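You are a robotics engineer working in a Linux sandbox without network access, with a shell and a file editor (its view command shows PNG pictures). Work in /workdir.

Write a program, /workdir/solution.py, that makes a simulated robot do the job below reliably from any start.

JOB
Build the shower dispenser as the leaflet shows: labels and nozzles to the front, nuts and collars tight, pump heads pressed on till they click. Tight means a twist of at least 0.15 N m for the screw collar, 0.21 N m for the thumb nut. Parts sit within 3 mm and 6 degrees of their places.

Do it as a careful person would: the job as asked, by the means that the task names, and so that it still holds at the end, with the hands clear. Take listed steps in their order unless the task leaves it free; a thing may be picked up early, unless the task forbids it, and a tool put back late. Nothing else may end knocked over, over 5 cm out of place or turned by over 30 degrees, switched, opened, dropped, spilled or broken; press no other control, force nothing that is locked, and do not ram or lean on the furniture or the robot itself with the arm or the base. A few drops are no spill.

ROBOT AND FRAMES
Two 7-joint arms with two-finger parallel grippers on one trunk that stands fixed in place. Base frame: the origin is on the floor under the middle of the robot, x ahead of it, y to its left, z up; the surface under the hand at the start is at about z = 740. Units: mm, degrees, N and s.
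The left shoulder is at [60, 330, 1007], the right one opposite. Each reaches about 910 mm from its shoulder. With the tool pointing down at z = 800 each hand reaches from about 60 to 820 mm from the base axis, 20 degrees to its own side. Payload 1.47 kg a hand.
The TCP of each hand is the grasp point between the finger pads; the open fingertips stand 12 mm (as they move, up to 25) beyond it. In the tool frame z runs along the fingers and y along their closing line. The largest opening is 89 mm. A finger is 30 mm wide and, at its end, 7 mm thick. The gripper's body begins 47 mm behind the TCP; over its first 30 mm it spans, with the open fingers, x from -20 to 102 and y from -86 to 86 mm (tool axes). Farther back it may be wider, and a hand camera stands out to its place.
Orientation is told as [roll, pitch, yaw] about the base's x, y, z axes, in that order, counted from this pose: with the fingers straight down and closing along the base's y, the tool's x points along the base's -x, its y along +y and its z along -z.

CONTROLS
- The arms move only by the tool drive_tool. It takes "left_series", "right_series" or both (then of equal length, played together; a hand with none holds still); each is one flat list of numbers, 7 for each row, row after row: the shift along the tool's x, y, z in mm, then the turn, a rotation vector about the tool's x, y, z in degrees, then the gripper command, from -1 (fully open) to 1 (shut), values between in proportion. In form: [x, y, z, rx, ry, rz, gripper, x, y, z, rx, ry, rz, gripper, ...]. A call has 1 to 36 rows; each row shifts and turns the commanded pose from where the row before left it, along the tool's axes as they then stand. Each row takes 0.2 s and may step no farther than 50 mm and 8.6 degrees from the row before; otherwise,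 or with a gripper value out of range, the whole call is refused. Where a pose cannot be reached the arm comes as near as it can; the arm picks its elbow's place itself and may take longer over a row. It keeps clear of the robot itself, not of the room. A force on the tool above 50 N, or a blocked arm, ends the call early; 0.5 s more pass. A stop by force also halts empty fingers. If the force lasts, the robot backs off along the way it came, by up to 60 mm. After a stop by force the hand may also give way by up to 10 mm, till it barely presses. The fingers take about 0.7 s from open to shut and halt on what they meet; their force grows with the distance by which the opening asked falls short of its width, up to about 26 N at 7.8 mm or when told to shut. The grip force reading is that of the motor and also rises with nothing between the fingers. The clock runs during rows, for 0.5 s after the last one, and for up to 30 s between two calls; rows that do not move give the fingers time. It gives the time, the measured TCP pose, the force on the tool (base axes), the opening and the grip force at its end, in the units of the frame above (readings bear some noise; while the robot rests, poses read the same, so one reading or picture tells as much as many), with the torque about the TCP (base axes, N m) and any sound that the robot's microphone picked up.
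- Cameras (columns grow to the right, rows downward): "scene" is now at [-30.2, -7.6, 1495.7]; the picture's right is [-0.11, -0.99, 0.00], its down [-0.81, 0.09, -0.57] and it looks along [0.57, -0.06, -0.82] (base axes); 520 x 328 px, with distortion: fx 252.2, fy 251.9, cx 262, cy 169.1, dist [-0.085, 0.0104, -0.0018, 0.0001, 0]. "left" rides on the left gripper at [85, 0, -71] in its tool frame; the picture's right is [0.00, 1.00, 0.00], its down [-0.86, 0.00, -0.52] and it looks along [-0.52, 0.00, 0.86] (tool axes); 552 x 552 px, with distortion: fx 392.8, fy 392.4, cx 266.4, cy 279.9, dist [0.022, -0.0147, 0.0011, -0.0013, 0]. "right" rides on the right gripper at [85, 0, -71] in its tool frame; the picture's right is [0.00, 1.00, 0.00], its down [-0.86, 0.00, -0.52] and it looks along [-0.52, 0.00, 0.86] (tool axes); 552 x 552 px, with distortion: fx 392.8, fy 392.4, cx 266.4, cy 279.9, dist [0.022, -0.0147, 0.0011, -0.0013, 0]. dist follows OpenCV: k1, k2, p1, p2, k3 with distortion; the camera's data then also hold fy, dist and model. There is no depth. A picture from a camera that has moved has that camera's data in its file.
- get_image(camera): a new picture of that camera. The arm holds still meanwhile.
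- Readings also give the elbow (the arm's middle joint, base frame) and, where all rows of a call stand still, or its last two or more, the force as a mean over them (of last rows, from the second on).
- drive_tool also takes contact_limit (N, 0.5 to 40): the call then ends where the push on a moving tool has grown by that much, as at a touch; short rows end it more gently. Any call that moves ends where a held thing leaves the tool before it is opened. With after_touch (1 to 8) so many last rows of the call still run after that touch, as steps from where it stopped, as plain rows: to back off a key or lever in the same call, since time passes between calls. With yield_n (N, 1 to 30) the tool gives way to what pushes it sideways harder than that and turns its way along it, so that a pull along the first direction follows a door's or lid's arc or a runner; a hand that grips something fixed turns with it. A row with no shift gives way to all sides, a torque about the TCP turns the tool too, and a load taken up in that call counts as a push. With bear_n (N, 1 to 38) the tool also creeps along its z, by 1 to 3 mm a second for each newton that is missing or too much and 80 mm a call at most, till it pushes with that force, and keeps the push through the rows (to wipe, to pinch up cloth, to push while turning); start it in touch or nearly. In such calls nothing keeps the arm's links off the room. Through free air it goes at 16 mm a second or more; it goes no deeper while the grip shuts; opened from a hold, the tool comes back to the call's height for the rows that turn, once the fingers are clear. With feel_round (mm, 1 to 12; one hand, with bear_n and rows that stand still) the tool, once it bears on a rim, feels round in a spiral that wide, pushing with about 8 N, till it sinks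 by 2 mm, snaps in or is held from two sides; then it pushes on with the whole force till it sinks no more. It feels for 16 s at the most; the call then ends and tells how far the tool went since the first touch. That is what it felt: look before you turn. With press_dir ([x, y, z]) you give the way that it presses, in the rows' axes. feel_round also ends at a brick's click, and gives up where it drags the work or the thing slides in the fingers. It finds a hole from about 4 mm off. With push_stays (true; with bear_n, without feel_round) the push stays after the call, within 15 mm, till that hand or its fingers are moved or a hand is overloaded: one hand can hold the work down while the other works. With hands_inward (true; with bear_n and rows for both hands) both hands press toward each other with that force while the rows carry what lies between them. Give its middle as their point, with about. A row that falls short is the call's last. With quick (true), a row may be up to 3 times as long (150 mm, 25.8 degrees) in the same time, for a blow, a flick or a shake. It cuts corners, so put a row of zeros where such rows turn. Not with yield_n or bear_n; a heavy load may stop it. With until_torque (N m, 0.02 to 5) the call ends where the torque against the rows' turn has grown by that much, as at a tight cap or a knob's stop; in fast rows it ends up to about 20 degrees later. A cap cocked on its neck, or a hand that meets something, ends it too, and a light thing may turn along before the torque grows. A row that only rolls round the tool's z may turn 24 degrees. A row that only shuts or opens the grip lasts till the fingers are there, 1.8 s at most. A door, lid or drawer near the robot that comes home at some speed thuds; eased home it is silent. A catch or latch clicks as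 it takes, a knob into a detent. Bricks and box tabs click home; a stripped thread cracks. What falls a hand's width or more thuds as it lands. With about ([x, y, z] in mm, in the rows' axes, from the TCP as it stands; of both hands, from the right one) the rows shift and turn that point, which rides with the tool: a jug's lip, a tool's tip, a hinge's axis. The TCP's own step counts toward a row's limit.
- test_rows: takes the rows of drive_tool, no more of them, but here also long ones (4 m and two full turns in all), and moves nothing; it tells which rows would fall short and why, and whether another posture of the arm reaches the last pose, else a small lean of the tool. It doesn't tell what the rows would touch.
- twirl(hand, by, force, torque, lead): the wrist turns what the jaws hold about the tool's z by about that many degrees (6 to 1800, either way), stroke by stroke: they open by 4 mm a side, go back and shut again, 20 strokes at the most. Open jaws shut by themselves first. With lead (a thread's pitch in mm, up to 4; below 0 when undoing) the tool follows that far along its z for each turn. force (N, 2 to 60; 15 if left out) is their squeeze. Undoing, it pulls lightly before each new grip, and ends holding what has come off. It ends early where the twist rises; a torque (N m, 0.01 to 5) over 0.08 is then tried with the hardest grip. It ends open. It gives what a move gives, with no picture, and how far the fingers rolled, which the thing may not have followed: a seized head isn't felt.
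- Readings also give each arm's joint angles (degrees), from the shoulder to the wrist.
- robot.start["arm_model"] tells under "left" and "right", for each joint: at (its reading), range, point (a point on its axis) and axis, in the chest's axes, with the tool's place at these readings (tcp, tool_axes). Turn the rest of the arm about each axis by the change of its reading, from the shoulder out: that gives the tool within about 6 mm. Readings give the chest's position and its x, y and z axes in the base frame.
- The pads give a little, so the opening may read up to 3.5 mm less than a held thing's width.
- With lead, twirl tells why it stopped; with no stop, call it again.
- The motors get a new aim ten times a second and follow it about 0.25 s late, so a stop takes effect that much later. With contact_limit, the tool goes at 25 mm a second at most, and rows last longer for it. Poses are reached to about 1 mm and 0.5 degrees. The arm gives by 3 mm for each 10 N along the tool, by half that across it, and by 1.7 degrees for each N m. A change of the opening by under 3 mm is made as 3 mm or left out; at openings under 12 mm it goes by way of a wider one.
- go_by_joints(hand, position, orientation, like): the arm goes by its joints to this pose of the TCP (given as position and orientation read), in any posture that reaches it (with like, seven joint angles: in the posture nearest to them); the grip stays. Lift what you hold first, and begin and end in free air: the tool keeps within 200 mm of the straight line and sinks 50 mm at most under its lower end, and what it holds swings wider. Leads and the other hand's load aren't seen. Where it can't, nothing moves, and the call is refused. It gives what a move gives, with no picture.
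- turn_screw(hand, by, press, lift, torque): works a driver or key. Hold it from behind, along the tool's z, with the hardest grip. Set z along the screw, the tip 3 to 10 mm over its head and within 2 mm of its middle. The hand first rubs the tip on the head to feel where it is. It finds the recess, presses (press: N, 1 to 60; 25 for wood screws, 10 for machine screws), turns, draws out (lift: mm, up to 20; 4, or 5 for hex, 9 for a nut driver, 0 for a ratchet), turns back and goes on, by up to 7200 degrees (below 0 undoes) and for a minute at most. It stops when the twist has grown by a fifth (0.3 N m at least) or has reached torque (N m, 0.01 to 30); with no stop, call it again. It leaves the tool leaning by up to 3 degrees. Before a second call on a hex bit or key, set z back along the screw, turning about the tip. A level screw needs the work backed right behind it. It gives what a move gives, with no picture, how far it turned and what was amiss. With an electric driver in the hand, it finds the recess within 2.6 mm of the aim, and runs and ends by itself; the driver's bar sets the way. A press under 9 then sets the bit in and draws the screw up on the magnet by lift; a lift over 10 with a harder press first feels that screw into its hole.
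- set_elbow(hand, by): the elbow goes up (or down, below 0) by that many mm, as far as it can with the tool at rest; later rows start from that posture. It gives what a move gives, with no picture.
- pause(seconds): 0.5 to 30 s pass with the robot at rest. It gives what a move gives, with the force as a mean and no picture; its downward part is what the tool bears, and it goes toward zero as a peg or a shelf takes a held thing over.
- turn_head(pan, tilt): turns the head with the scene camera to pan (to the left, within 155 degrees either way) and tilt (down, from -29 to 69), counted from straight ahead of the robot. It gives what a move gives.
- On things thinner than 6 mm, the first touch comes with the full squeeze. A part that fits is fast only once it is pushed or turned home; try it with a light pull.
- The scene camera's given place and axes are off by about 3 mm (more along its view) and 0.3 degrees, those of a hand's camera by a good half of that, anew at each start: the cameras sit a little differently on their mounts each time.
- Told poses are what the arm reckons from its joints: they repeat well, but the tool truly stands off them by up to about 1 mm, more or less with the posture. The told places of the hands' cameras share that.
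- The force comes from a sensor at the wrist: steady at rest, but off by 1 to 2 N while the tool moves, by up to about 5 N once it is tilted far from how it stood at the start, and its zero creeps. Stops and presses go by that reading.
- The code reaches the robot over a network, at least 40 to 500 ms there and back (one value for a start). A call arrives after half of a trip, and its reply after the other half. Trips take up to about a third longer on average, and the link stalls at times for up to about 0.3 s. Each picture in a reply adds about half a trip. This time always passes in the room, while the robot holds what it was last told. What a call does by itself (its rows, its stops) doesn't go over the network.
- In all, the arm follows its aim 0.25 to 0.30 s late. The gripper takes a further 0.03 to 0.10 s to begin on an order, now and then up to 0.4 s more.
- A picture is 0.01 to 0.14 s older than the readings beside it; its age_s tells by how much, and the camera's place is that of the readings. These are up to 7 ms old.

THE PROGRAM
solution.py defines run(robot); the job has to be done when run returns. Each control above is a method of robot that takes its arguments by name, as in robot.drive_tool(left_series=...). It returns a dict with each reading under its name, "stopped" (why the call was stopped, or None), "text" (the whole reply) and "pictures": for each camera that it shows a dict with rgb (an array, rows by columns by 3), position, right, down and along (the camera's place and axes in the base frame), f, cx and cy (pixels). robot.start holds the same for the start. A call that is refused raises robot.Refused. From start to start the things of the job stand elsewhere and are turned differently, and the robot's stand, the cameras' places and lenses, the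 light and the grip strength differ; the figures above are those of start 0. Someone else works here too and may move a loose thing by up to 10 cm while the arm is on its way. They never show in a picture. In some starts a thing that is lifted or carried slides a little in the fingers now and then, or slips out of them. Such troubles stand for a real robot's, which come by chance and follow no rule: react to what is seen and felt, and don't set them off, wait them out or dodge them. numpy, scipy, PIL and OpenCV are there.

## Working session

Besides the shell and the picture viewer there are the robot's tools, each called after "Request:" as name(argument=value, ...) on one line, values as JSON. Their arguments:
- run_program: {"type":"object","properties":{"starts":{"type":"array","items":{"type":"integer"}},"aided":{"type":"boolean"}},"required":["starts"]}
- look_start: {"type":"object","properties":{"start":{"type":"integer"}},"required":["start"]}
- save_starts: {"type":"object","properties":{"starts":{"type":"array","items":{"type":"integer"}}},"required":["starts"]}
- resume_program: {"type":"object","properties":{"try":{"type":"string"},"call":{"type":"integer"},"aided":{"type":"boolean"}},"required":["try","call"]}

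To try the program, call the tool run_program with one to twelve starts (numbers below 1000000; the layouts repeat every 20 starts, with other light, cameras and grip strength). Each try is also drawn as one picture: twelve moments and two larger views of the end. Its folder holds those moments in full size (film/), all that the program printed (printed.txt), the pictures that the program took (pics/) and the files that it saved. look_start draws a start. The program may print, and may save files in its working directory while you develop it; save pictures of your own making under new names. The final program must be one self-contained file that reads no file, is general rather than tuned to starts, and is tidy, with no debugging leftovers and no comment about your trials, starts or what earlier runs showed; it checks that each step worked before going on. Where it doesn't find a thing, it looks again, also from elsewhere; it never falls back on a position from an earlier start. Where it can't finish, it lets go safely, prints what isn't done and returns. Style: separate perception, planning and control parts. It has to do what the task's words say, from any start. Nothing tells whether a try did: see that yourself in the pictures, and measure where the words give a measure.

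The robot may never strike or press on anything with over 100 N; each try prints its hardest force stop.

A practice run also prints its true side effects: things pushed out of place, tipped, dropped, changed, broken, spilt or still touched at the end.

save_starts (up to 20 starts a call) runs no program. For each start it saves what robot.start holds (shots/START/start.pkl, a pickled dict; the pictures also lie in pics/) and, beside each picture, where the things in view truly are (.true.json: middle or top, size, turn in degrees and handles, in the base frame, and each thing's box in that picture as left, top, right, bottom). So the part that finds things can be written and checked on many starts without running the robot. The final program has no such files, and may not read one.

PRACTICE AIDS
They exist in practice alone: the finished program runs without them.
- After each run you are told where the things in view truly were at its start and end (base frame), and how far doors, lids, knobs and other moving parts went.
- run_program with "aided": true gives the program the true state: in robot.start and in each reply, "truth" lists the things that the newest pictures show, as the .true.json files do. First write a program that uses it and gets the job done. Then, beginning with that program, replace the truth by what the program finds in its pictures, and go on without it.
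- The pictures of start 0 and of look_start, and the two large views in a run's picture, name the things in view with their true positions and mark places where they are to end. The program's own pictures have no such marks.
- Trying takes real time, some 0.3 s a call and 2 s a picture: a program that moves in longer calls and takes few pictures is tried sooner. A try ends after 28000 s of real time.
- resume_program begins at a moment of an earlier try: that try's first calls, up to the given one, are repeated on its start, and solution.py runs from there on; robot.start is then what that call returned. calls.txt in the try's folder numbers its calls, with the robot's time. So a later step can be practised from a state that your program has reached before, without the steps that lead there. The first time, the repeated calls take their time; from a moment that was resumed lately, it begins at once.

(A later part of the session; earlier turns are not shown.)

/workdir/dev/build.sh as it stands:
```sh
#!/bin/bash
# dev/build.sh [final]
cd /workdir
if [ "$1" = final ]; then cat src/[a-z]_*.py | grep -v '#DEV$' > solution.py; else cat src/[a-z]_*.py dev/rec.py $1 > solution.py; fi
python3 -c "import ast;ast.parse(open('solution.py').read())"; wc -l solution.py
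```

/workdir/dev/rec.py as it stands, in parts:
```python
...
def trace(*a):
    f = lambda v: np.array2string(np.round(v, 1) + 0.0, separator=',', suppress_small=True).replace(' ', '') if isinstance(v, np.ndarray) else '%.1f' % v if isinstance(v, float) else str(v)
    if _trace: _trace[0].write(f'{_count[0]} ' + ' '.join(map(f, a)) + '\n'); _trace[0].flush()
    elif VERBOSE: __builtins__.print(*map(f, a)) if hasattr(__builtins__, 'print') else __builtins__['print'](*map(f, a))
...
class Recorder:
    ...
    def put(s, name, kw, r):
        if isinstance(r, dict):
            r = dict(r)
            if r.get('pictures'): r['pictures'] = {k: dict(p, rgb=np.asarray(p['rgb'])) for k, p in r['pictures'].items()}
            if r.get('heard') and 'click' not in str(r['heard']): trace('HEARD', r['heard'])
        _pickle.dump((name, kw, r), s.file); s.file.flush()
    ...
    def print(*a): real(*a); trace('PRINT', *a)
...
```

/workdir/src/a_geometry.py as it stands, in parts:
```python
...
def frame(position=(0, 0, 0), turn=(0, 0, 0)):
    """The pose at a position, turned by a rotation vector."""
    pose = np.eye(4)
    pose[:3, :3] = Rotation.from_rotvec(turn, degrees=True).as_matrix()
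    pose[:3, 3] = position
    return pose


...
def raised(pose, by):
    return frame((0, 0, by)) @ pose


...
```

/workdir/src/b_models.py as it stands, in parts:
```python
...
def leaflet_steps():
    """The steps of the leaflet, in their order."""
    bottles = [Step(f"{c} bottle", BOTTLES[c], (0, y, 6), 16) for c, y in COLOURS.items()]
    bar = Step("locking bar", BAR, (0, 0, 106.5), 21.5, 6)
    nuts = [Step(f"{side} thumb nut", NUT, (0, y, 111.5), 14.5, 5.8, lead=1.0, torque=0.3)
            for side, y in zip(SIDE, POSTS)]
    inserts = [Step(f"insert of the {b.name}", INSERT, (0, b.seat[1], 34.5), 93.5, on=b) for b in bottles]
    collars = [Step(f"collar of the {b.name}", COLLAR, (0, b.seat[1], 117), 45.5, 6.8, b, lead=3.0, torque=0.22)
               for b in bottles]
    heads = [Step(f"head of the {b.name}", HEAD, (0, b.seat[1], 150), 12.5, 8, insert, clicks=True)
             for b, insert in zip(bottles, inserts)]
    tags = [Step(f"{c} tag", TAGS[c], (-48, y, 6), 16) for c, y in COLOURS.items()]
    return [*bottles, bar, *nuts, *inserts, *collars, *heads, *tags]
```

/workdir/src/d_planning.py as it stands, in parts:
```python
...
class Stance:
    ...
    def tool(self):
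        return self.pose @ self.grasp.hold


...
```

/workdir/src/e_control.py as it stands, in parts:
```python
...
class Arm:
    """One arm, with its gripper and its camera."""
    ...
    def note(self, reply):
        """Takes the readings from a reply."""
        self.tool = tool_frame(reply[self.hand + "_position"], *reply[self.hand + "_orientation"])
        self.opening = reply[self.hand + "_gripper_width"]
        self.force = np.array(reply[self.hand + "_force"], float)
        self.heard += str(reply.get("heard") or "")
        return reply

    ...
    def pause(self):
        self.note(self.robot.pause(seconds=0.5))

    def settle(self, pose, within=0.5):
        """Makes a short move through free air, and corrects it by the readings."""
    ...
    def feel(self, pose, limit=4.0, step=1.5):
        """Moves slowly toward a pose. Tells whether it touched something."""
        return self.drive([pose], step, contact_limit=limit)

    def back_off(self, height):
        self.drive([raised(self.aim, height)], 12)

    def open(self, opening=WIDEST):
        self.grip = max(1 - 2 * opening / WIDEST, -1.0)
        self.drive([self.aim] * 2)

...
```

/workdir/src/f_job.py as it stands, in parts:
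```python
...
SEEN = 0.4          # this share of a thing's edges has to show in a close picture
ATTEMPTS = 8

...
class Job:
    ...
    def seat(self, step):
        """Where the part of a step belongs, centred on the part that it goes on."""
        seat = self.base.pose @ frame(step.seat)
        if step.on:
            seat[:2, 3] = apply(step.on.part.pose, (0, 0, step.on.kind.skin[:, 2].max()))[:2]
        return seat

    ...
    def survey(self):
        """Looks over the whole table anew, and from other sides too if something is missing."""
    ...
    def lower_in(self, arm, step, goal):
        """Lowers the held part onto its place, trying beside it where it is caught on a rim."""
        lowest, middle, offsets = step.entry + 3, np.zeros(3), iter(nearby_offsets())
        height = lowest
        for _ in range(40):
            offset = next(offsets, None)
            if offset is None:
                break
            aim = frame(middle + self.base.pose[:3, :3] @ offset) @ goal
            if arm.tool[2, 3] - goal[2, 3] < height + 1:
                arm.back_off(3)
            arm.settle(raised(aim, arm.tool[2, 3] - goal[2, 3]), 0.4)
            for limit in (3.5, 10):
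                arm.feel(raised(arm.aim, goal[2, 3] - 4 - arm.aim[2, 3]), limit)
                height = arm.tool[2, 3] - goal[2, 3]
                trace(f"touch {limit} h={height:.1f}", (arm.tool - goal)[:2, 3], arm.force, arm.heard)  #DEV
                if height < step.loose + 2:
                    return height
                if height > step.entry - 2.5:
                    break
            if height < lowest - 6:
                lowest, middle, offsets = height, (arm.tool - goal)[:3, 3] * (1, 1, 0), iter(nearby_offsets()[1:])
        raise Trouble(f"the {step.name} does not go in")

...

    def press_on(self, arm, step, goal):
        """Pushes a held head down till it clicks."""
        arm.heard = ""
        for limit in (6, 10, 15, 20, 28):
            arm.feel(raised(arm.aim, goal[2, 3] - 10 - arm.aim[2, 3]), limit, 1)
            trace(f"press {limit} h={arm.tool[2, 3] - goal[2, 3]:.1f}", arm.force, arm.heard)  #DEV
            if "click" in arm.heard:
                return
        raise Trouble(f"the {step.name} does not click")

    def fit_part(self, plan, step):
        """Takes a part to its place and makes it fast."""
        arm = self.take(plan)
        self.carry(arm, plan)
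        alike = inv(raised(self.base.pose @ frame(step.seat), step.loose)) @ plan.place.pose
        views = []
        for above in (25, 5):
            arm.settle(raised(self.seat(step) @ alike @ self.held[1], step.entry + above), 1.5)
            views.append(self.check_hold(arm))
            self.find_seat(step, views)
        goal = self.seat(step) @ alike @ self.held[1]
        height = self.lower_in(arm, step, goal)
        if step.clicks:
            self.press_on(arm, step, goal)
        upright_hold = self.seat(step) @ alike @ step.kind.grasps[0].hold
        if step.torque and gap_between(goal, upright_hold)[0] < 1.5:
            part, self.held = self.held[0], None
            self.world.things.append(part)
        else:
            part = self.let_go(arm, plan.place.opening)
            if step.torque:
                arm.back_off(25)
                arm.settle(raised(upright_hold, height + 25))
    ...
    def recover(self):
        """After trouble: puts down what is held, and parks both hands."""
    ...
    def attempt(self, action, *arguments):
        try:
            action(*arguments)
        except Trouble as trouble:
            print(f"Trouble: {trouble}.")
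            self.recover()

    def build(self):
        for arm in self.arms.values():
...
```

View /workdir/v/a.png

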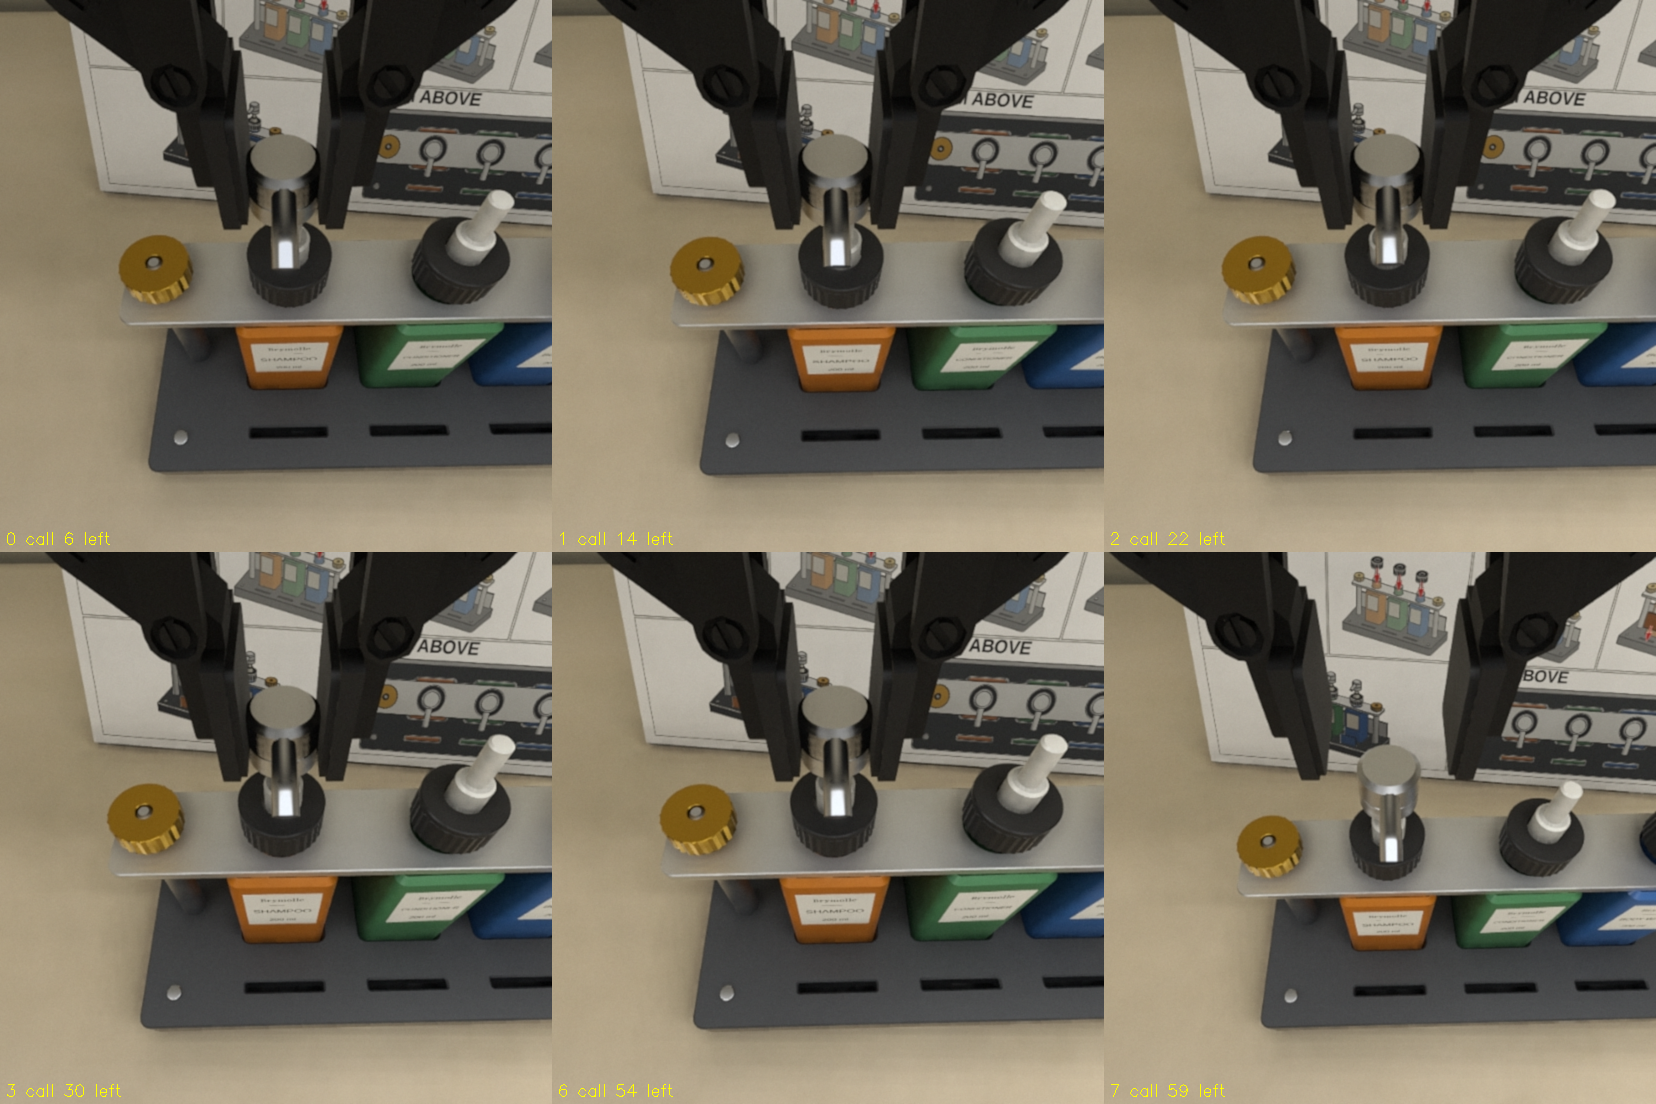

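```bash
cd /workdir; cat > dev/x1.py <<'E'

def run(robot):
    robot = Recorder(robot)
    arm = Arm(robot, "left"); arm.grip = 1.0
    def rep(tag):
        r = robot.pause(seconds=0.5); arm.note(r)
        print(tag, np.round(arm.tool[:3,3],1), arm.force, r['left_wrist_torque'], arm.opening, repr(arm.heard))
    rep('start'); T=arm.tool.copy(); T[:2,3]=(472.6,167.7)
    for off in (-2.5,-2,-1.5,-1,-0.5,0):
        arm.settle(frame((off,0,-3))@T,0.3); rep('pre')
        for limit in (7,18):
            t = arm.feel(raised(arm.aim, 908-arm.aim[2,3]), limit, 1)
            rep(f'off {off} {limit} {t}')
        robot.get_image(camera='left')
        if 'snap' in arm.heard: break
        arm.back_off(4)
    arm.open(36); arm.back_off(30); rep('end'); robot.get_image(camera='left')
E
dev/build.sh dev/x1.py
```

```text
1706 solution.py
```

Request:
resume_program(try="018_start4", call=694)

```text
start 4: the program ran to its end; ended at 1503 s after 15 calls; force stops 0; side effects: none; picture: runs/021_start4/film.png
truly, at the start (base frame, mm): shampoo refill bottle middle [375.0, 534.0, 801.0], turned -5.0 degrees; pump insert middle [405.0, -307.0, 815.0], turned -111.0 degrees; shampoo tag middle [251.0, 386.0, 765.0], turned -113.0 degrees; conditioner refill bottle middle [473.0, 442.0, 801.0], turned -167.0 degrees; pump insert middle [456.0, -326.0, 815.0], turned -111.0 degrees; conditioner tag middle [294.0, 487.0, 765.0], turned -113.0 degrees; body wash refill bottle middle [435.0, 293.0, 801.0], turned -180.0 degrees; pump insert middle [508.0, -346.0, 815.0], turned -111.0 degrees; body wash tag middle [273.0, 436.0, 765.0], turned -113.0 degrees; locking bar middle [275.0, 175.0, 754.0], turned -82.0 degrees; screw collar middle [377.0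, 27.0, 748.0], turned -99.0 degrees; pump head middle [492.0, -171.0, 749.0], turned -49.0 degrees; screw collar middle [338.0, -233.0, 748.0], turned -116.0 degrees; pump head middle [413.0, -161.0, 749.0], turned -91.0 degrees; screw collar middle [266.0, -261.0, 748.0], turned 121.0 degrees; pump head middle [334.0, -48.0, 749.0], turned -8.0 degrees
truly, at the end (base frame, mm): shampoo refill bottle middle [471.0, 168.0, 807.0], turned -90.0 degrees; pump insert middle [472.0, 100.0, 838.0], turned -89.0 degrees; shampoo tag middle [251.0, 386.0, 765.0], turned -113.0 degrees; conditioner refill bottle middle [472.0, 100.0, 807.0], turned -89.0 degrees; pump insert middle [472.0, 167.0, 838.0], turned -90.0 degrees; conditioner tag middle [294.0, 487.0, 765.0], turned -113.0 degrees; body wash refill bottle middle [472.0, 32.0, 807.0], turned -90.0 degrees; pump insert middle [472.0, 31.0, 838.0], turned -138.0 degrees; body wash tag middle [273.0, 436.0, 765.0], turned -113.0 degrees; locking bar middle [472.0, 101.0, 849.0], turned 90.0 degrees; screw collar middle [471.0, 168.0, 865.0], turned -120.0 degrees; pump head middle [492.0, -171.0, 749.0], turned -49.0 degrees; screw collar middle [472.0, 32.0, 865.0], turned -106.0 degrees; pump head middle [460.0, 167.0, 903.0], turned -90.0 degrees; screw collar middle [472.0, 100.0, 865.0], turned 115.0 degrees; pump head middle [334.0, -48.0, 749.0], turned -8.0 degrees
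start [472.6 168.  935.6] [0.2 0.6 0.4] [-0.08, 0.05, -0.01] 22.1 ''
pre [469.7 167.8 932.2] [0.2 0.3 0.2] [-0.04, 0.04, -0.01] 22.1 ''
off -2.5 7 True [470.6 168.  930.1] [0.3 0.6 0.3] [-0.08, 0.06, -0.02] 22.1 ''
off -2.5 18 True [472.7 167.4 921.7] [-0.7  1.1  1. ] [-0.07, 0.02, -0.02] 22.1 'snap'
end [473.1 167.1 951.4] [0.1 0.6 0.1] [-0.07, 0.03, -0.02] 36.0 'snap'
```

```bash
cd /workdir; python3 - <<'E'
import re
p='src/b_models.py'; s=open(p).read()
s=s.replace("HEAD, (0, b.seat[1], 150), 12.5, 8, insert, clicks=True)","HEAD, (0, b.seat[1], 154), 8.5, on=insert, clicks=True)")
open(p,'w').write(s)
p='src/f_job.py'; s=open(p).read()
old=s[s.index("            for limit in (3.5, 10):"):s.index("            if height < lowest - 6:")]
new='''            for limit in (7, 18) if step.clicks else (3.5, 10):
                arm.feel(raised(arm.aim, goal[2, 3] - 2 - 0.6 * limit - arm.aim[2, 3]), limit)
                height = arm.tool[2, 3] - goal[2, 3]
                trace(f"touch {limit} h={height:.1f}", (arm.tool - goal)[:2, 3], arm.force, arm.heard)  #DEV
                if "snap" in arm.heard if step.clicks else height < step.loose + 2:
                    return height
                if height > step.entry - 2.5 and not step.clicks:
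                    break
'''
s=s.replace(old,new)
s=s.replace("        height = lowest\n","        height, arm.heard = lowest, \"\"\n")
old=s[s.index("    def press_on("):s.index("    def fit_part(")]
s=s.replace(old,"")
s=s.replace("        if step.clicks:\n            self.press_on(arm, step, goal)\n","")
s=s.replace("ATTEMPTS = 8","ATTEMPTS = 3")
s=s.replace("""            print(f"Trouble: {trouble}.")
            self.recover()
""","""            print(f"Trouble: {trouble}.")
            self.recover()
            if "to be found" not in str(trouble): self.survey()
""")
s=s.replace("for _ in range(40):","for _ in range(14):")
open(p,'w').write(s)
p='dev/rec.py'; s=open(p).read()
s=s.replace("'click' not in","'snap' not in")
open(p,'w').write(s)
E
dev/build.sh
```

```text
1678 solution.py
```

Request:
run_program(starts=[20,21,23,25,26,27,28,29,30,31])

```text
start 20: the program ran to its end; ended at 1382 s after 718 calls; force stops 0; side effects: none; picture: runs/022_start20/film.png
truly, at the start (base frame, mm): shampoo refill bottle middle [564.0, 248.0, 801.0], turned 118.0 degrees; pump insert middle [480.0, -484.0, 815.0], turned -68.0 degrees; shampoo tag middle [385.0, 242.0, 765.0], turned -70.0 degrees; conditioner refill bottle middle [544.0, 386.0, 801.0], turned -34.0 degrees; pump insert middle [531.0, -463.0, 815.0], turned -68.0 degrees; conditioner tag middle [348.0, 345.0, 765.0], turned -70.0 degrees; body wash refill bottle middle [616.0, 148.0, 801.0], turned -172.0 degrees; pump insert middle [582.0, -443.0, 815.0], turned -68.0 degrees; body wash tag middle [367.0, 293.0, 765.0], turned -70.0 degrees; locking bar middle [369.0, -5.0, 754.0], turned -102.0 degrees; screw collar middle [456.0, -172.0, 748.0], turned -98.0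 degrees; pump head middle [541.0, -263.0, 749.0], turned -34.0 degrees; screw collar middle [346.0, -274.0, 748.0], turned -59.0 degrees; pump head middle [496.0, -355.0, 749.0], turned 66.0 degrees; screw collar middle [420.0, -341.0, 748.0], turned 122.0 degrees; pump head middle [349.0, -195.0, 749.0], turned -23.0 degrees
truly, at the end (base frame, mm): shampoo refill bottle middle [571.0, 17.0, 807.0], turned -90.0 degrees; pump insert middle [480.0, -484.0, 815.0], turned -68.0 degrees; shampoo tag middle [385.0, 242.0, 765.0], turned -70.0 degrees; conditioner refill bottle middle [572.0, -50.0, 807.0], turned -89.0 degrees; pump insert middle [531.0, -463.0, 815.0], turned -68.0 degrees; conditioner tag middle [348.0, 345.0, 765.0], turned -70.0 degrees; body wash refill bottle middle [571.0, -119.0, 807.0], turned -90.0 degrees; pump insert middle [582.0, -443.0, 815.0], turned -68.0 degrees; body wash tag middle [367.0, 293.0, 765.0], turned -70.0 degrees; locking bar middle [369.0, -5.0, 754.0], turned -102.0 degrees; screw collar middle [456.0, -172.0, 748.0], turned -98.0 degrees; pump head middle [541.0, -263.0, 749.0], turned -34.0 degrees; screw collar middle [346.0, -274.0, 748.0], turned -59.0 degrees; pump head middle [496.0, -355.0, 749.0], turned 66.0 degrees; screw collar middle [420.0, -341.0, 748.0], turned 122.0 degrees; pump head middle [349.0, -195.0, 749.0], turned -23.0 degrees
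Trouble: the green bottle is no longer where it was.
Trouble: no locking bar is to be found.
Trouble: no locking bar is to be found.
Trouble: no locking bar is to be found.
Not done: locking bar, left thumb nut, right thumb nut, insert of the orange bottle, insert of the green bottle, insert of the blue bottle, collar of the orange bottle, collar of the green bottle, collar of the blue bottle, head of the orange bottle, head of the green bottle, head of the blue bottle, orange tag, green tag, blue tag.

start 21: the program ran to its end; ended at 1805 s after 1007 calls; force stops 2, the hardest at 51 N; side effects: none; picture: runs/022_start21/film.png
truly, at the start (base frame, mm): shampoo refill bottle middle [370.0, 71.0, 801.0], turned 177.0 degrees; pump insert middle [502.0, -443.0, 815.0], turned -97.0 degrees; shampoo tag middle [428.0, 247.0, 765.0], turned -122.0 degrees; conditioner refill bottle middle [637.0, 128.0, 801.0], turned 123.0 degrees; pump insert middle [556.0, -449.0, 815.0], turned -97.0 degrees; conditioner tag middle [485.0, 341.0, 765.0], turned -122.0 degrees; body wash refill bottle middle [593.0, 265.0, 801.0], turned 173.0 degrees; pump insert middle [611.0, -455.0, 815.0], turned -97.0 degrees; body wash tag middle [456.0, 294.0, 765.0], turned -122.0 degrees; locking bar middle [480.0, 38.0, 754.0], turned -89.0 degrees; screw collar middle [415.0, -137.0, 748.0], turned -92.0 degrees; pump head middle [709.0, -177.0, 749.0], turned -35.0 degrees; screw collar middle [439.0, -249.0, 748.0], turned -104.0 degrees; pump head middle [619.0, -316.0, 749.0], turned -89.0 degrees; screw collar middle [501.0, -362.0, 748.0], turned -134.0 degrees; pump head middle [596.0, -227.0, 749.0], turned -41.0 degrees
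truly, at the end (base frame, mm): shampoo refill bottle middle [622.0, 18.0, 807.0], turned -91.0 degrees; pump insert middle [473.0, -48.0, 754.0], turned 150.0 degrees; shampoo tag middle [428.0, 247.0, 765.0], turned -122.0 degrees; conditioner refill bottle middle [622.0, -51.0, 807.0], turned -90.0 degrees; pump insert middle [741.0, -41.0, 749.0], turned -69.0 degrees; conditioner tag middle [485.0, 341.0, 765.0], turned -122.0 degrees; body wash refill bottle middle [622.0, -118.0, 807.0], turned -90.0 degrees; pump insert middle [621.0, 19.0, 838.0], turned -103.0 degrees; body wash tag middle [456.0, 294.0, 765.0], turned -122.0 degrees; locking bar middle [621.0, -51.0, 849.0], turned 90.0 degrees; screw collar middle [415.0, -137.0, 748.0], turned -92.0 degrees; screw collar middle [439.0, -249.0, 748.0], turned -104.0 degrees; pump head middle [619.0, -316.0, 749.0], turned -89.0 degrees; screw collar middle [501.0, -362.0, 748.0], turned -134.0 degrees; pump head middle [371.0, -323.0, 749.0], turned -45.0 degrees; thumb nut middle [622.0, -172.0, 859.0], turned -169.0 degrees
Trouble: the insert of the orange bottle does not go in.
Trouble: the right arm stopped in row 2 (right hand): the force on the tool passed its limit at 51 N (the readings are from after the stop); the commanded pose is now the measured one.
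Trouble: the right arm stopped in row 3 (right hand): the force on the tool passed its limit at 50 N (the readings are from after the stop); the commanded pose is now the measured one.
Not done: insert of the orange bottle, insert of the green bottle, insert of the blue bottle, collar of the orange bottle, collar of the green bottle, collar of the blue bottle, head of the orange bottle, head of the green bottle, head of the blue bottle, orange tag, green tag, blue tag.

start 23: the program ran to its end; ended at 1660 s after 793 calls; force stops 0; side effects: none; picture: runs/022_start23/film.png
truly, at the start (base frame, mm): shampoo refill bottle middle [429.0, 221.0, 801.0], turned 151.0 degrees; pump insert middle [533.0, -379.0, 815.0], turned -118.0 degrees; shampoo tag middle [291.0, 301.0, 765.0], turned -102.0 degrees; conditioner refill bottle middle [490.0, 433.0, 801.0], turned -176.0 degrees; pump insert middle [582.0, -405.0, 815.0], turned -118.0 degrees; conditioner tag middle [314.0, 409.0, 765.0], turned -102.0 degrees; body wash refill bottle middle [562.0, 128.0, 801.0], turned -79.0 degrees; pump insert middle [630.0, -431.0, 815.0], turned -118.0 degrees; body wash tag middle [303.0, 355.0, 765.0], turned -102.0 degrees; locking bar middle [255.0, 50.0, 754.0], turned -83.0 degrees; screw collar middle [264.0, -155.0, 748.0], turned -108.0 degrees; pump head middle [570.0, -220.0, 749.0], turned -47.0 degrees; screw collar middle [271.0, -240.0, 748.0], turned -54.0 degrees; pump head middle [473.0, -232.0, 749.0], turned -137.0 degrees; screw collar middle [350.0, -282.0, 748.0], turned -55.0 degrees; pump head middle [468.0, -170.0, 749.0], turned -49.0 degrees
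truly, at the end (base frame, mm): shampoo refill bottle middle [472.0, 68.0, 807.0], turned -91.0 degrees; pump insert middle [533.0, -379.0, 815.0], turned -118.0 degrees; shampoo tag middle [291.0, 301.0, 765.0], turned -102.0 degrees; conditioner refill bottle middle [472.0, 0.0, 807.0], turned -90.0 degrees; pump insert middle [582.0, -405.0, 815.0], turned -118.0 degrees; conditioner tag middle [314.0, 409.0, 765.0], turned -102.0 degrees; body wash refill bottle middle [472.0, -68.0, 807.0], turned -91.0 degrees; pump insert middle [630.0, -431.0, 815.0], turned -118.0 degrees; body wash tag middle [303.0, 355.0, 765.0], turned -102.0 degrees; locking bar middle [255.0, 50.0, 754.0], turned -83.0 degrees; screw collar middle [264.0, -155.0, 748.0], turned -108.0 degrees; pump head middle [570.0, -220.0, 749.0], turned -47.0 degrees; screw collar middle [271.0, -240.0, 748.0], turned -54.0 degrees; pump head middle [473.0, -232.0, 749.0], turned -137.0 degrees; screw collar middle [350.0, -282.0, 748.0], turned -55.0 degrees; pump head middle [400.0, -179.0, 749.0], turned -45.0 degrees
Trouble: the pump head is no longer where it was.
Trouble: no locking bar is to be found.
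Trouble: no locking bar is to be found.
Trouble: no locking bar is to be found.
Not done: locking bar, left thumb nut, right thumb nut, insert of the orange bottle, insert of the green bottle, insert of the blue bottle, collar of the orange bottle, collar of the green bottle, collar of the blue bottle, head of the orange bottle, head of the green bottle, head of the blue bottle, orange tag, green tag, blue tag.

start 25: the program did not end by itself; ended at 382 s after 207 calls; force stops 0; side effects: none; picture: runs/022_start25/film.png
truly, at the start (base frame, mm): shampoo refill bottle middle [590.0, 240.0, 801.0], turned 63.0 degrees; pump insert middle [444.0, -358.0, 815.0], turned -88.0 degrees; shampoo tag middle [434.0, 425.0, 765.0], turned -123.0 degrees; conditioner refill bottle middle [656.0, 55.0, 801.0], turned -7.0 degrees; pump insert middle [499.0, -356.0, 815.0], turned -88.0 degrees; conditioner tag middle [495.0, 517.0, 765.0], turned -123.0 degrees; body wash refill bottle middle [631.0, 333.0, 801.0], turned 49.0 degrees; pump insert middle [554.0, -354.0, 815.0], turned -88.0 degrees; body wash tag middle [464.0, 471.0, 765.0], turned -123.0 degrees; locking bar middle [389.0, 91.0, 754.0], turned -78.0 degrees; screw collar middle [418.0, -249.0, 748.0], turned -122.0 degrees; pump head middle [572.0, -110.0, 749.0], turned -87.0 degrees; screw collar middle [355.0, -199.0, 748.0], turned -87.0 degrees; pump head middle [545.0, -203.0, 749.0], turned -153.0 degrees; screw collar middle [315.0, -275.0, 748.0], turned -86.0 degrees; pump head middle [447.0, -177.0, 749.0], turned -14.0 degrees
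truly, at the end (base frame, mm): shampoo refill bottle middle [590.0, 240.0, 801.0], turned 63.0 degrees; pump insert middle [444.0, -358.0, 815.0], turned -88.0 degrees; shampoo tag middle [434.0, 425.0, 765.0], turned -123.0 degrees; conditioner refill bottle middle [656.0, 55.0, 801.0], turned -7.0 degrees; pump insert middle [499.0, -356.0, 815.0], turned -88.0 degrees; conditioner tag middle [495.0, 517.0, 765.0], turned -123.0 degrees; body wash refill bottle middle [631.0, 333.0, 801.0], turned 49.0 degrees; pump insert middle [554.0, -354.0, 815.0], turned -88.0 degrees; body wash tag middle [464.0, 471.0, 765.0], turned -123.0 degrees; locking bar middle [389.0, 91.0, 754.0], turned -78.0 degrees; screw collar middle [418.0, -249.0, 748.0], turned -122.0 degrees; pump head middle [572.0, -110.0, 749.0], turned -87.0 degrees; screw collar middle [355.0, -199.0, 748.0], turned -87.0 degrees; pump head middle [545.0, -203.0, 749.0], turned -153.0 degrees; screw collar middle [315.0, -275.0, 748.0], turned -86.0 degrees; pump head middle [447.0, -177.0, 749.0], turned -14.0 degrees
Trouble: something is in the way of the fingers at the pump head.

start 26: the program ran to its end; ended at 1492 s after 754 calls; force stops 0; side effects: none; picture: runs/022_start26/film.png
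truly, at the start (base frame, mm): shampoo refill bottle middle [725.0, 302.0, 801.0], turned -34.0 degrees; pump insert middle [499.0, -317.0, 815.0], turned -115.0 degrees; shampoo tag middle [429.0, 355.0, 765.0], turned -66.0 degrees; conditioner refill bottle middle [543.0, 403.0, 801.0], turned 53.0 degrees; pump insert middle [548.0, -340.0, 815.0], turned -115.0 degrees; conditioner tag middle [385.0, 456.0, 765.0], turned -66.0 degrees; body wash refill bottle middle [696.0, 161.0, 801.0], turned -23.0 degrees; pump insert middle [598.0, -364.0, 815.0], turned -115.0 degrees; body wash tag middle [407.0, 405.0, 765.0], turned -66.0 degrees; locking bar middle [433.0, 116.0, 754.0], turned -98.0 degrees; screw collar middle [384.0, -146.0, 748.0], turned -70.0 degrees; pump head middle [637.0, -131.0, 749.0], turned -40.0 degrees; screw collar middle [507.0, -201.0, 748.0], turned -86.0 degrees; pump head middle [579.0, -204.0, 749.0], turned 154.0 degrees; screw collar middle [392.0, -250.0, 748.0], turned -129.0 degrees; pump head middle [466.0, -81.0, 749.0], turned -172.0 degrees
truly, at the end (base frame, mm): shampoo refill bottle middle [622.0, 118.0, 807.0], turned -90.0 degrees; pump insert middle [499.0, -317.0, 815.0], turned -115.0 degrees; shampoo tag middle [429.0, 355.0, 765.0], turned -66.0 degrees; conditioner refill bottle middle [622.0, 50.0, 807.0], turned -90.0 degrees; pump insert middle [548.0, -340.0, 815.0], turned -115.0 degrees; conditioner tag middle [385.0, 456.0, 765.0], turned -66.0 degrees; body wash refill bottle middle [622.0, -19.0, 807.0], turned -89.0 degrees; pump insert middle [598.0, -364.0, 815.0], turned -115.0 degrees; body wash tag middle [407.0, 405.0, 765.0], turned -66.0 degrees; locking bar middle [433.0, 116.0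, 754.0], turned -98.0 degrees; screw collar middle [384.0, -146.0, 748.0], turned -70.0 degrees; pump head middle [591.0, -162.0, 749.0], turned -49.0 degrees; screw collar middle [507.0, -201.0, 748.0], turned -86.0 degrees; pump head middle [398.0, -464.0, 749.0], turned -90.0 degrees; screw collar middle [392.0, -250.0, 748.0], turned -129.0 degrees; pump head middle [466.0, -81.0, 749.0], turned -172.0 degrees
Trouble: the pump head is no longer where it was.
Trouble: no locking bar is to be found.
Trouble: no locking bar is to be found.
Trouble: no locking bar is to be found.
Not done: locking bar, left thumb nut, right thumb nut, insert of the orange bottle, insert of the green bottle, insert of the blue bottle, collar of the orange bottle, collar of the green bottle, collar of the blue bottle, head of the orange bottle, head of the green bottle, head of the blue bottle, orange tag, green tag, blue tag.

start 27: the program ran to its end; ended at 3402 s after 1686 calls; force stops 0; side effects: none; picture: runs/022_start27/film.png
truly, at the start (base frame, mm): shampoo refill bottle middle [427.0, 484.0, 801.0], turned 98.0 degrees; pump insert middle [533.0, -339.0, 815.0], turned -81.0 degrees; shampoo tag middle [280.0, 346.0, 765.0], turned -103.0 degrees; conditioner refill bottle middle [414.0, 392.0, 801.0], turned -4.0 degrees; pump insert middle [587.0, -330.0, 815.0], turned -81.0 degrees; conditioner tag middle [304.0, 454.0, 765.0], turned -103.0 degrees; body wash refill bottle middle [549.0, 273.0, 801.0], turned -59.0 degrees; pump insert middle [642.0, -322.0, 815.0], turned -81.0 degrees; body wash tag middle [292.0, 400.0, 765.0], turned -103.0 degrees; locking bar middle [295.0, 91.0, 754.0], turned -89.0 degrees; screw collar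 middle [279.0, -137.0, 748.0], turned -92.0 degrees; pump head middle [469.0, -104.0, 749.0], turned -100.0 degrees; screw collar middle [356.0, -202.0, 748.0], turned -100.0 degrees; pump head middle [583.0, -165.0, 749.0], turned -159.0 degrees; screw collar middle [318.0, -332.0, 748.0], turned -72.0 degrees; pump head middle [365.0, -90.0, 749.0], turned -110.0 degrees
truly, at the end (base frame, mm): shampoo refill bottle middle [522.0, 118.0, 807.0], turned -88.0 degrees; pump insert middle [522.0, 118.0, 838.0], turned -58.0 degrees; shampoo tag middle [280.0, 346.0, 765.0], turned -103.0 degrees; conditioner refill bottle middle [522.0, 50.0, 807.0], turned -89.0 degrees; pump insert middle [522.0, 50.0, 838.0], turned -62.0 degrees; conditioner tag middle [304.0, 454.0, 765.0], turned -103.0 degrees; body wash refill bottle middle [522.0, -18.0, 807.0], turned -88.0 degrees; pump insert middle [522.0, -18.0, 838.0], turned -58.0 degrees; body wash tag middle [292.0, 400.0, 765.0], turned -103.0 degrees; locking bar middle [521.0, 49.0, 849.0], turned 90.0 degrees; screw collar middle [522.0, 50.0, 865.0], turned -106.0 degrees; pump head middle [511.0, 50.0, 903.0], turned -90.0 degrees; screw collar middle [522.0, 118.0, 865.0], turned -116.0 degrees; pump head middle [510.0, -18.0, 903.0], turned -90.0 degrees; screw collar middle [522.0, -18.0, 865.0], turned -119.0 degrees; pump head middle [511.0, 118.0, 903.0], turned -90.0 degrees
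Trouble: there is no way to take the orange tag to its place.
Trouble: there is no way to take the orange tag to its place.
Trouble: there is no way to take the orange tag to its place.
Not done: orange tag, green tag, blue tag.

start 28: the program ran to its end; ended at 1603 s after 784 calls; force stops 0; side effects: none; picture: runs/022_start28/film.png
truly, at the start (base frame, mm): shampoo refill bottle middle [544.0, 304.0, 801.0], turned -54.0 degrees; pump insert middle [555.0, -366.0, 815.0], turned -122.0 degrees; shampoo tag middle [381.0, 305.0, 765.0], turned -67.0 degrees; conditioner refill bottle middle [469.0, 397.0, 801.0], turned -127.0 degrees; pump insert middle [601.0, -395.0, 815.0], turned -122.0 degrees; conditioner tag middle [339.0, 406.0, 765.0], turned -67.0 degrees; body wash refill bottle middle [528.0, 554.0, 801.0], turned 53.0 degrees; pump insert middle [648.0, -423.0, 815.0], turned -122.0 degrees; body wash tag middle [360.0, 356.0, 765.0], turned -67.0 degrees; locking bar middle [387.0, 72.0, 754.0], turned -80.0 degrees; screw collar middle [337.0, -170.0, 748.0], turned -102.0 degrees; pump head middle [650.0, -136.0, 749.0], turned -94.0 degrees; screw collar middle [339.0, -275.0, 748.0], turned 90.0 degrees; pump head middle [575.0, -163.0, 749.0], turned -97.0 degrees; screw collar middle [419.0, -377.0, 748.0], turned -102.0 degrees; pump head middle [434.0, -237.0, 749.0], turned -13.0 degrees
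truly, at the end (base frame, mm): shampoo refill bottle middle [572.0, 69.0, 807.0], turned -90.0 degrees; pump insert middle [555.0, -366.0, 815.0], turned -122.0 degrees; shampoo tag middle [381.0, 305.0, 765.0], turned -67.0 degrees; conditioner refill bottle middle [572.0, -1.0, 807.0], turned -91.0 degrees; pump insert middle [601.0, -395.0, 815.0], turned -122.0 degrees; conditioner tag middle [339.0, 406.0, 765.0], turned -67.0 degrees; body wash refill bottle middle [571.0, -68.0, 807.0], turned -90.0 degrees; pump insert middle [648.0, -423.0, 815.0], turned -122.0 degrees; body wash tag middle [360.0, 356.0, 765.0], turned -67.0 degrees; locking bar middle [387.0, 72.0, 754.0], turned -80.0 degrees; screw collar middle [337.0, -170.0, 748.0], turned -102.0 degrees; pump head middle [359.0, -442.0, 749.0], turned 135.0 degrees; screw collar middle [339.0, -275.0, 748.0], turned 90.0 degrees; pump head middle [335.0, -79.0, 749.0], turned 179.0 degrees; screw collar middle [419.0, -377.0, 748.0], turned -102.0 degrees; pump head middle [434.0, -237.0, 749.0], turned -13.0 degrees
Trouble: the orange bottle is no longer where it was.
Trouble: no locking bar is to be found.
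Trouble: no locking bar is to be found.
Trouble: no locking bar is to be found.
Not done: locking bar, left thumb nut, right thumb nut, insert of the orange bottle, insert of the green bottle, insert of the blue bottle, collar of the orange bottle, collar of the green bottle, collar of the blue bottle, head of the orange bottle, head of the green bottle, head of the blue bottle, orange tag, green tag, blue tag.

start 29: the program ran to its end; ended at 1371 s after 740 calls; force stops 0; side effects: none; picture: runs/022_start29/film.png
truly, at the start (base frame, mm): shampoo refill bottle middle [673.0, 239.0, 801.0], turned 69.0 degrees; pump insert middle [478.0, -449.0, 815.0], turned -66.0 degrees; shampoo tag middle [371.0, 347.0, 765.0], turned -89.0 degrees; conditioner refill bottle middle [484.0, 430.0, 801.0], turned -165.0 degrees; pump insert middle [528.0, -427.0, 815.0], turned -66.0 degrees; conditioner tag middle [369.0, 457.0, 765.0], turned -89.0 degrees; body wash refill bottle middle [276.0, 65.0, 801.0], turned -3.0 degrees; pump insert middle [579.0, -405.0, 815.0], turned -66.0 degrees; body wash tag middle [370.0, 402.0, 765.0], turned -89.0 degrees; locking bar middle [398.0, 9.0, 754.0], turned -90.0 degrees; screw collar middle [349.0, -219.0, 748.0], turned -98.0 degrees; pump head middle [483.0, -186.0, 749.0], turned -66.0 degrees; screw collar middle [357.0, -339.0, 748.0], turned -101.0 degrees; pump head middle [567.0, -271.0, 749.0], turned -13.0 degrees; screw collar middle [272.0, -368.0, 748.0], turned -3.0 degrees; pump head middle [408.0, -226.0, 749.0], turned -53.0 degrees
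truly, at the end (base frame, mm): shampoo refill bottle middle [522.0, 68.0, 807.0], turned -90.0 degrees; pump insert middle [478.0, -449.0, 815.0], turned -66.0 degrees; shampoo tag middle [371.0, 347.0, 765.0], turned -89.0 degrees; conditioner refill bottle middle [522.0, 0.0, 807.0], turned -91.0 degrees; pump insert middle [528.0, -427.0, 815.0], turned -66.0 degrees; conditioner tag middle [369.0, 457.0, 765.0], turned -89.0 degrees; body wash refill bottle middle [522.0, -68.0, 807.0], turned -89.0 degrees; pump insert middle [579.0, -405.0, 815.0], turned -66.0 degrees; body wash tag middle [370.0, 402.0, 765.0], turned -89.0 degrees; locking bar middle [398.0, 9.0, 754.0], turned -90.0 degrees; screw collar middle [349.0, -219.0, 748.0], turned -98.0 degrees; pump head middle [483.0, -186.0, 749.0], turned -66.0 degrees; screw collar middle [357.0, -339.0, 748.0], turned -101.0 degrees; pump head middle [567.0, -271.0, 749.0], turned -13.0 degrees; screw collar middle [272.0, -368.0, 748.0], turned -3.0 degrees; pump head middle [408.0, -226.0, 749.0], turned -53.0 degrees
Trouble: the orange bottle is no longer where it was.
Trouble: no locking bar is to be found.
Trouble: no locking bar is to be found.
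Trouble: no locking bar is to be found.
Not done: locking bar, left thumb nut, right thumb nut, insert of the orange bottle, insert of the green bottle, insert of the blue bottle, collar of the orange bottle, collar of the green bottle, collar of the blue bottle, head of the orange bottle, head of the green bottle, head of the blue bottle, orange tag, green tag, blue tag.

start 30: the program ran to its end; ended at 3133 s after 1640 calls; force stops 0; side effects: none; picture: runs/022_start30/film.png
truly, at the start (base frame, mm): shampoo refill bottle middle [372.0, 273.0, 801.0], turned 62.0 degrees; pump insert middle [367.0, -378.0, 815.0], turned -80.0 degrees; shampoo tag middle [287.0, 301.0, 765.0], turned -84.0 degrees; conditioner refill bottle middle [454.0, 194.0, 801.0], turned 129.0 degrees; pump insert middle [421.0, -369.0, 815.0], turned -80.0 degrees; conditioner tag middle [275.0, 411.0, 765.0], turned -84.0 degrees; body wash refill bottle middle [441.0, 418.0, 801.0], turned -158.0 degrees; pump insert middle [475.0, -360.0, 815.0], turned -80.0 degrees; body wash tag middle [281.0, 356.0, 765.0], turned -84.0 degrees; locking bar middle [308.0, 83.0, 754.0], turned -88.0 degrees; screw collar middle [298.0, -173.0, 748.0], turned -88.0 degrees; pump head middle [546.0, -219.0, 749.0], turned -81.0 degrees; screw collar middle [270.0, -228.0, 748.0], turned -88.0 degrees; pump head middle [461.0, -208.0, 749.0], turned 116.0 degrees; screw collar middle [230.0, -281.0, 748.0], turned 83.0 degrees; pump head middle [242.0, -110.0, 749.0], turned -56.0 degrees
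truly, at the end (base frame, mm): shampoo refill bottle middle [471.0, 68.0, 807.0], turned -90.0 degrees; pump insert middle [472.0, 68.0, 838.0], turned -104.0 degrees; shampoo tag middle [287.0, 301.0, 765.0], turned -84.0 degrees; conditioner refill bottle middle [472.0, 0.0, 807.0], turned -89.0 degrees; pump insert middle [472.0, 0.0, 838.0], turned -105.0 degrees; conditioner tag middle [275.0, 411.0, 765.0], turned -84.0 degrees; body wash refill bottle middle [472.0, -68.0, 807.0], turned -90.0 degrees; pump insert middle [473.0, -68.0, 838.0], turned -104.0 degrees; body wash tag middle [281.0, 356.0, 765.0], turned -84.0 degrees; locking bar middle [472.0, -1.0, 849.0], turned 90.0 degrees; screw collar middle [472.0, 0.0, 865.0], turned -76.0 degrees; pump head middle [461.0, -68.0, 903.0], turned -90.0 degrees; screw collar middle [472.0, -68.0, 865.0], turned -106.0 degrees; pump head middle [461.0, -1.0, 903.0], turned -89.0 degrees; screw collar middle [471.0, 68.0, 865.0], turned 64.0 degrees; pump head middle [461.0, 68.0, 903.0], turned -89.0 degrees
Trouble: there is no way to take the orange tag to its place.
Trouble: there is no way to take the orange tag to its place.
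Trouble: there is no way to take the orange tag to its place.
Not done: orange tag, green tag, blue tag.

start 31: the program did not end by itself; ended at 1188 s after 707 calls; force stops 0; side effects: none; picture: runs/022_start31/film.png
truly, at the start (base frame, mm): shampoo refill bottle middle [445.0, 355.0, 801.0], turned -106.0 degrees; pump insert middle [479.0, -359.0, 815.0], turned -117.0 degrees; shampoo tag middle [298.0, 323.0, 765.0], turned -102.0 degrees; conditioner refill bottle middle [589.0, 70.0, 801.0], turned 1.0 degrees; pump insert middle [528.0, -384.0, 815.0], turned -117.0 degrees; conditioner tag middle [321.0, 430.0, 765.0], turned -102.0 degrees; body wash refill bottle middle [502.0, 220.0, 801.0], turned 146.0 degrees; pump insert middle [577.0, -409.0, 815.0], turned -117.0 degrees; body wash tag middle [309.0, 376.0, 765.0], turned -102.0 degrees; locking bar middle [315.0, 51.0, 754.0], turned -110.0 degrees; screw collar middle [288.0, -211.0, 748.0], turned -85.0 degrees; pump head middle [623.0, -180.0, 749.0], turned -102.0 degrees; screw collar middle [279.0, -274.0, 748.0], turned -91.0 degrees; pump head middle [557.0, -205.0, 749.0], turned -98.0 degrees; screw collar middle [360.0, -394.0, 748.0], turned -22.0 degrees; pump head middle [381.0, -247.0, 749.0], turned -9.0 degrees
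truly, at the end (base frame, mm): shampoo refill bottle middle [522.0, 67.0, 807.0], turned -90.0 degrees; pump insert middle [479.0, -359.0, 815.0], turned -117.0 degrees; shampoo tag middle [298.0, 323.0, 765.0], turned -102.0 degrees; conditioner refill bottle middle [522.0, -1.0, 807.0], turned -90.0 degrees; pump insert middle [528.0, -384.0, 815.0], turned -117.0 degrees; conditioner tag middle [321.0, 430.0, 765.0], turned -102.0 degrees; body wash refill bottle middle [522.0, -68.0, 807.0], turned -90.0 degrees; pump insert middle [577.0, -409.0, 815.0], turned -117.0 degrees; body wash tag middle [309.0, 376.0, 765.0], turned -102.0 degrees; locking bar middle [522.0, -1.0, 849.0], turned -90.0 degrees; screw collar middle [288.0, -211.0, 748.0], turned -85.0 degrees; pump head middle [623.0, -180.0, 749.0], turned -102.0 degrees; screw collar middle [279.0, -274.0, 748.0], turned -91.0 degrees; pump head middle [557.0, -205.0, 749.0], turned -98.0 degrees; screw collar middle [360.0, -394.0, 748.0], turned -22.0 degrees; pump head middle [381.0, -247.0, 749.0], turned -9.0 degrees
Trouble: the right thumb nut does not go in.
```

```bash
cd /workdir; free -m; nproc; ls runs/022_start25; tail -5 runs/022_start25/printed.txt; tail -3 runs/022_start25/calls.txt;  tail -3 runs/022_start31/calls.txt; cat /sys/fs/cgroup/memory.max /sys/fs/cgroup/memory.peak /sys/fs/cgroup/memory.events 2>/dev/null; df -h /workdir | tail -1; du -sh runs; ls -la --time-style=full-iso runs/022_*/trace.txt; dmesg 2>/dev/null | tail -5
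```

```text
               total        used        free      shared  buff/cache   available
Mem:            3984         363        3373          13         475        3621
Swap:              0           0           0
2
calls.txt
film
film.png
log.pkl
pics
printed.txt
solution.py
trace.txt
Trouble: something is in the way of the fingers at the pump head.
205 379.0 s drive_tool
206 380.3 s drive_tool
207 382.1 s go_by_joints
705 1185.4 s drive_tool
706 1186.6 s drive_tool
707 1188.2 s go_by_joints
/dev/vda        252G  5.4G   76G   7% /
3.7G	runs
-rw-r--r-- 1 agent agent  2824 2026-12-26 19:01:36.797075955 +0000 runs/022_start20/trace.txt
-rw-r--r-- 1 agent agent  8326 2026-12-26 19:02:27.653078100 +0000 runs/022_start21/trace.txt
-rw-r--r-- 1 agent agent  2844 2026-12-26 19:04:45.017083894 +0000 runs/022_start23/trace.txt
-rw-r--r-- 1 agent agent   282 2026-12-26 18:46:04.085036615 +0000 runs/022_start25/trace.txt
-rw-r--r-- 1 agent agent  3121 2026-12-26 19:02:58.573079404 +0000 runs/022_start26/trace.txt
-rw-r--r-- 1 agent agent 12065 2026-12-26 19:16:15.957113037 +0000 runs/022_start27/trace.txt
-rw-r--r-- 1 agent agent  3468 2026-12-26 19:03:49.229081541 +0000 runs/022_start28/trace.txt
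-rw-r--r-- 1 agent agent  2903 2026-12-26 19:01:58.785076882 +0000 runs/022_start29/trace.txt
-rw-r--r-- 1 agent agent 11655 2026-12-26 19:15:04.001110002 +0000 runs/022_start30/trace.txt
-rw-r--r-- 1 agent agent  5146 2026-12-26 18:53:15.497054811 +0000 runs/022_start31/trace.txt
```

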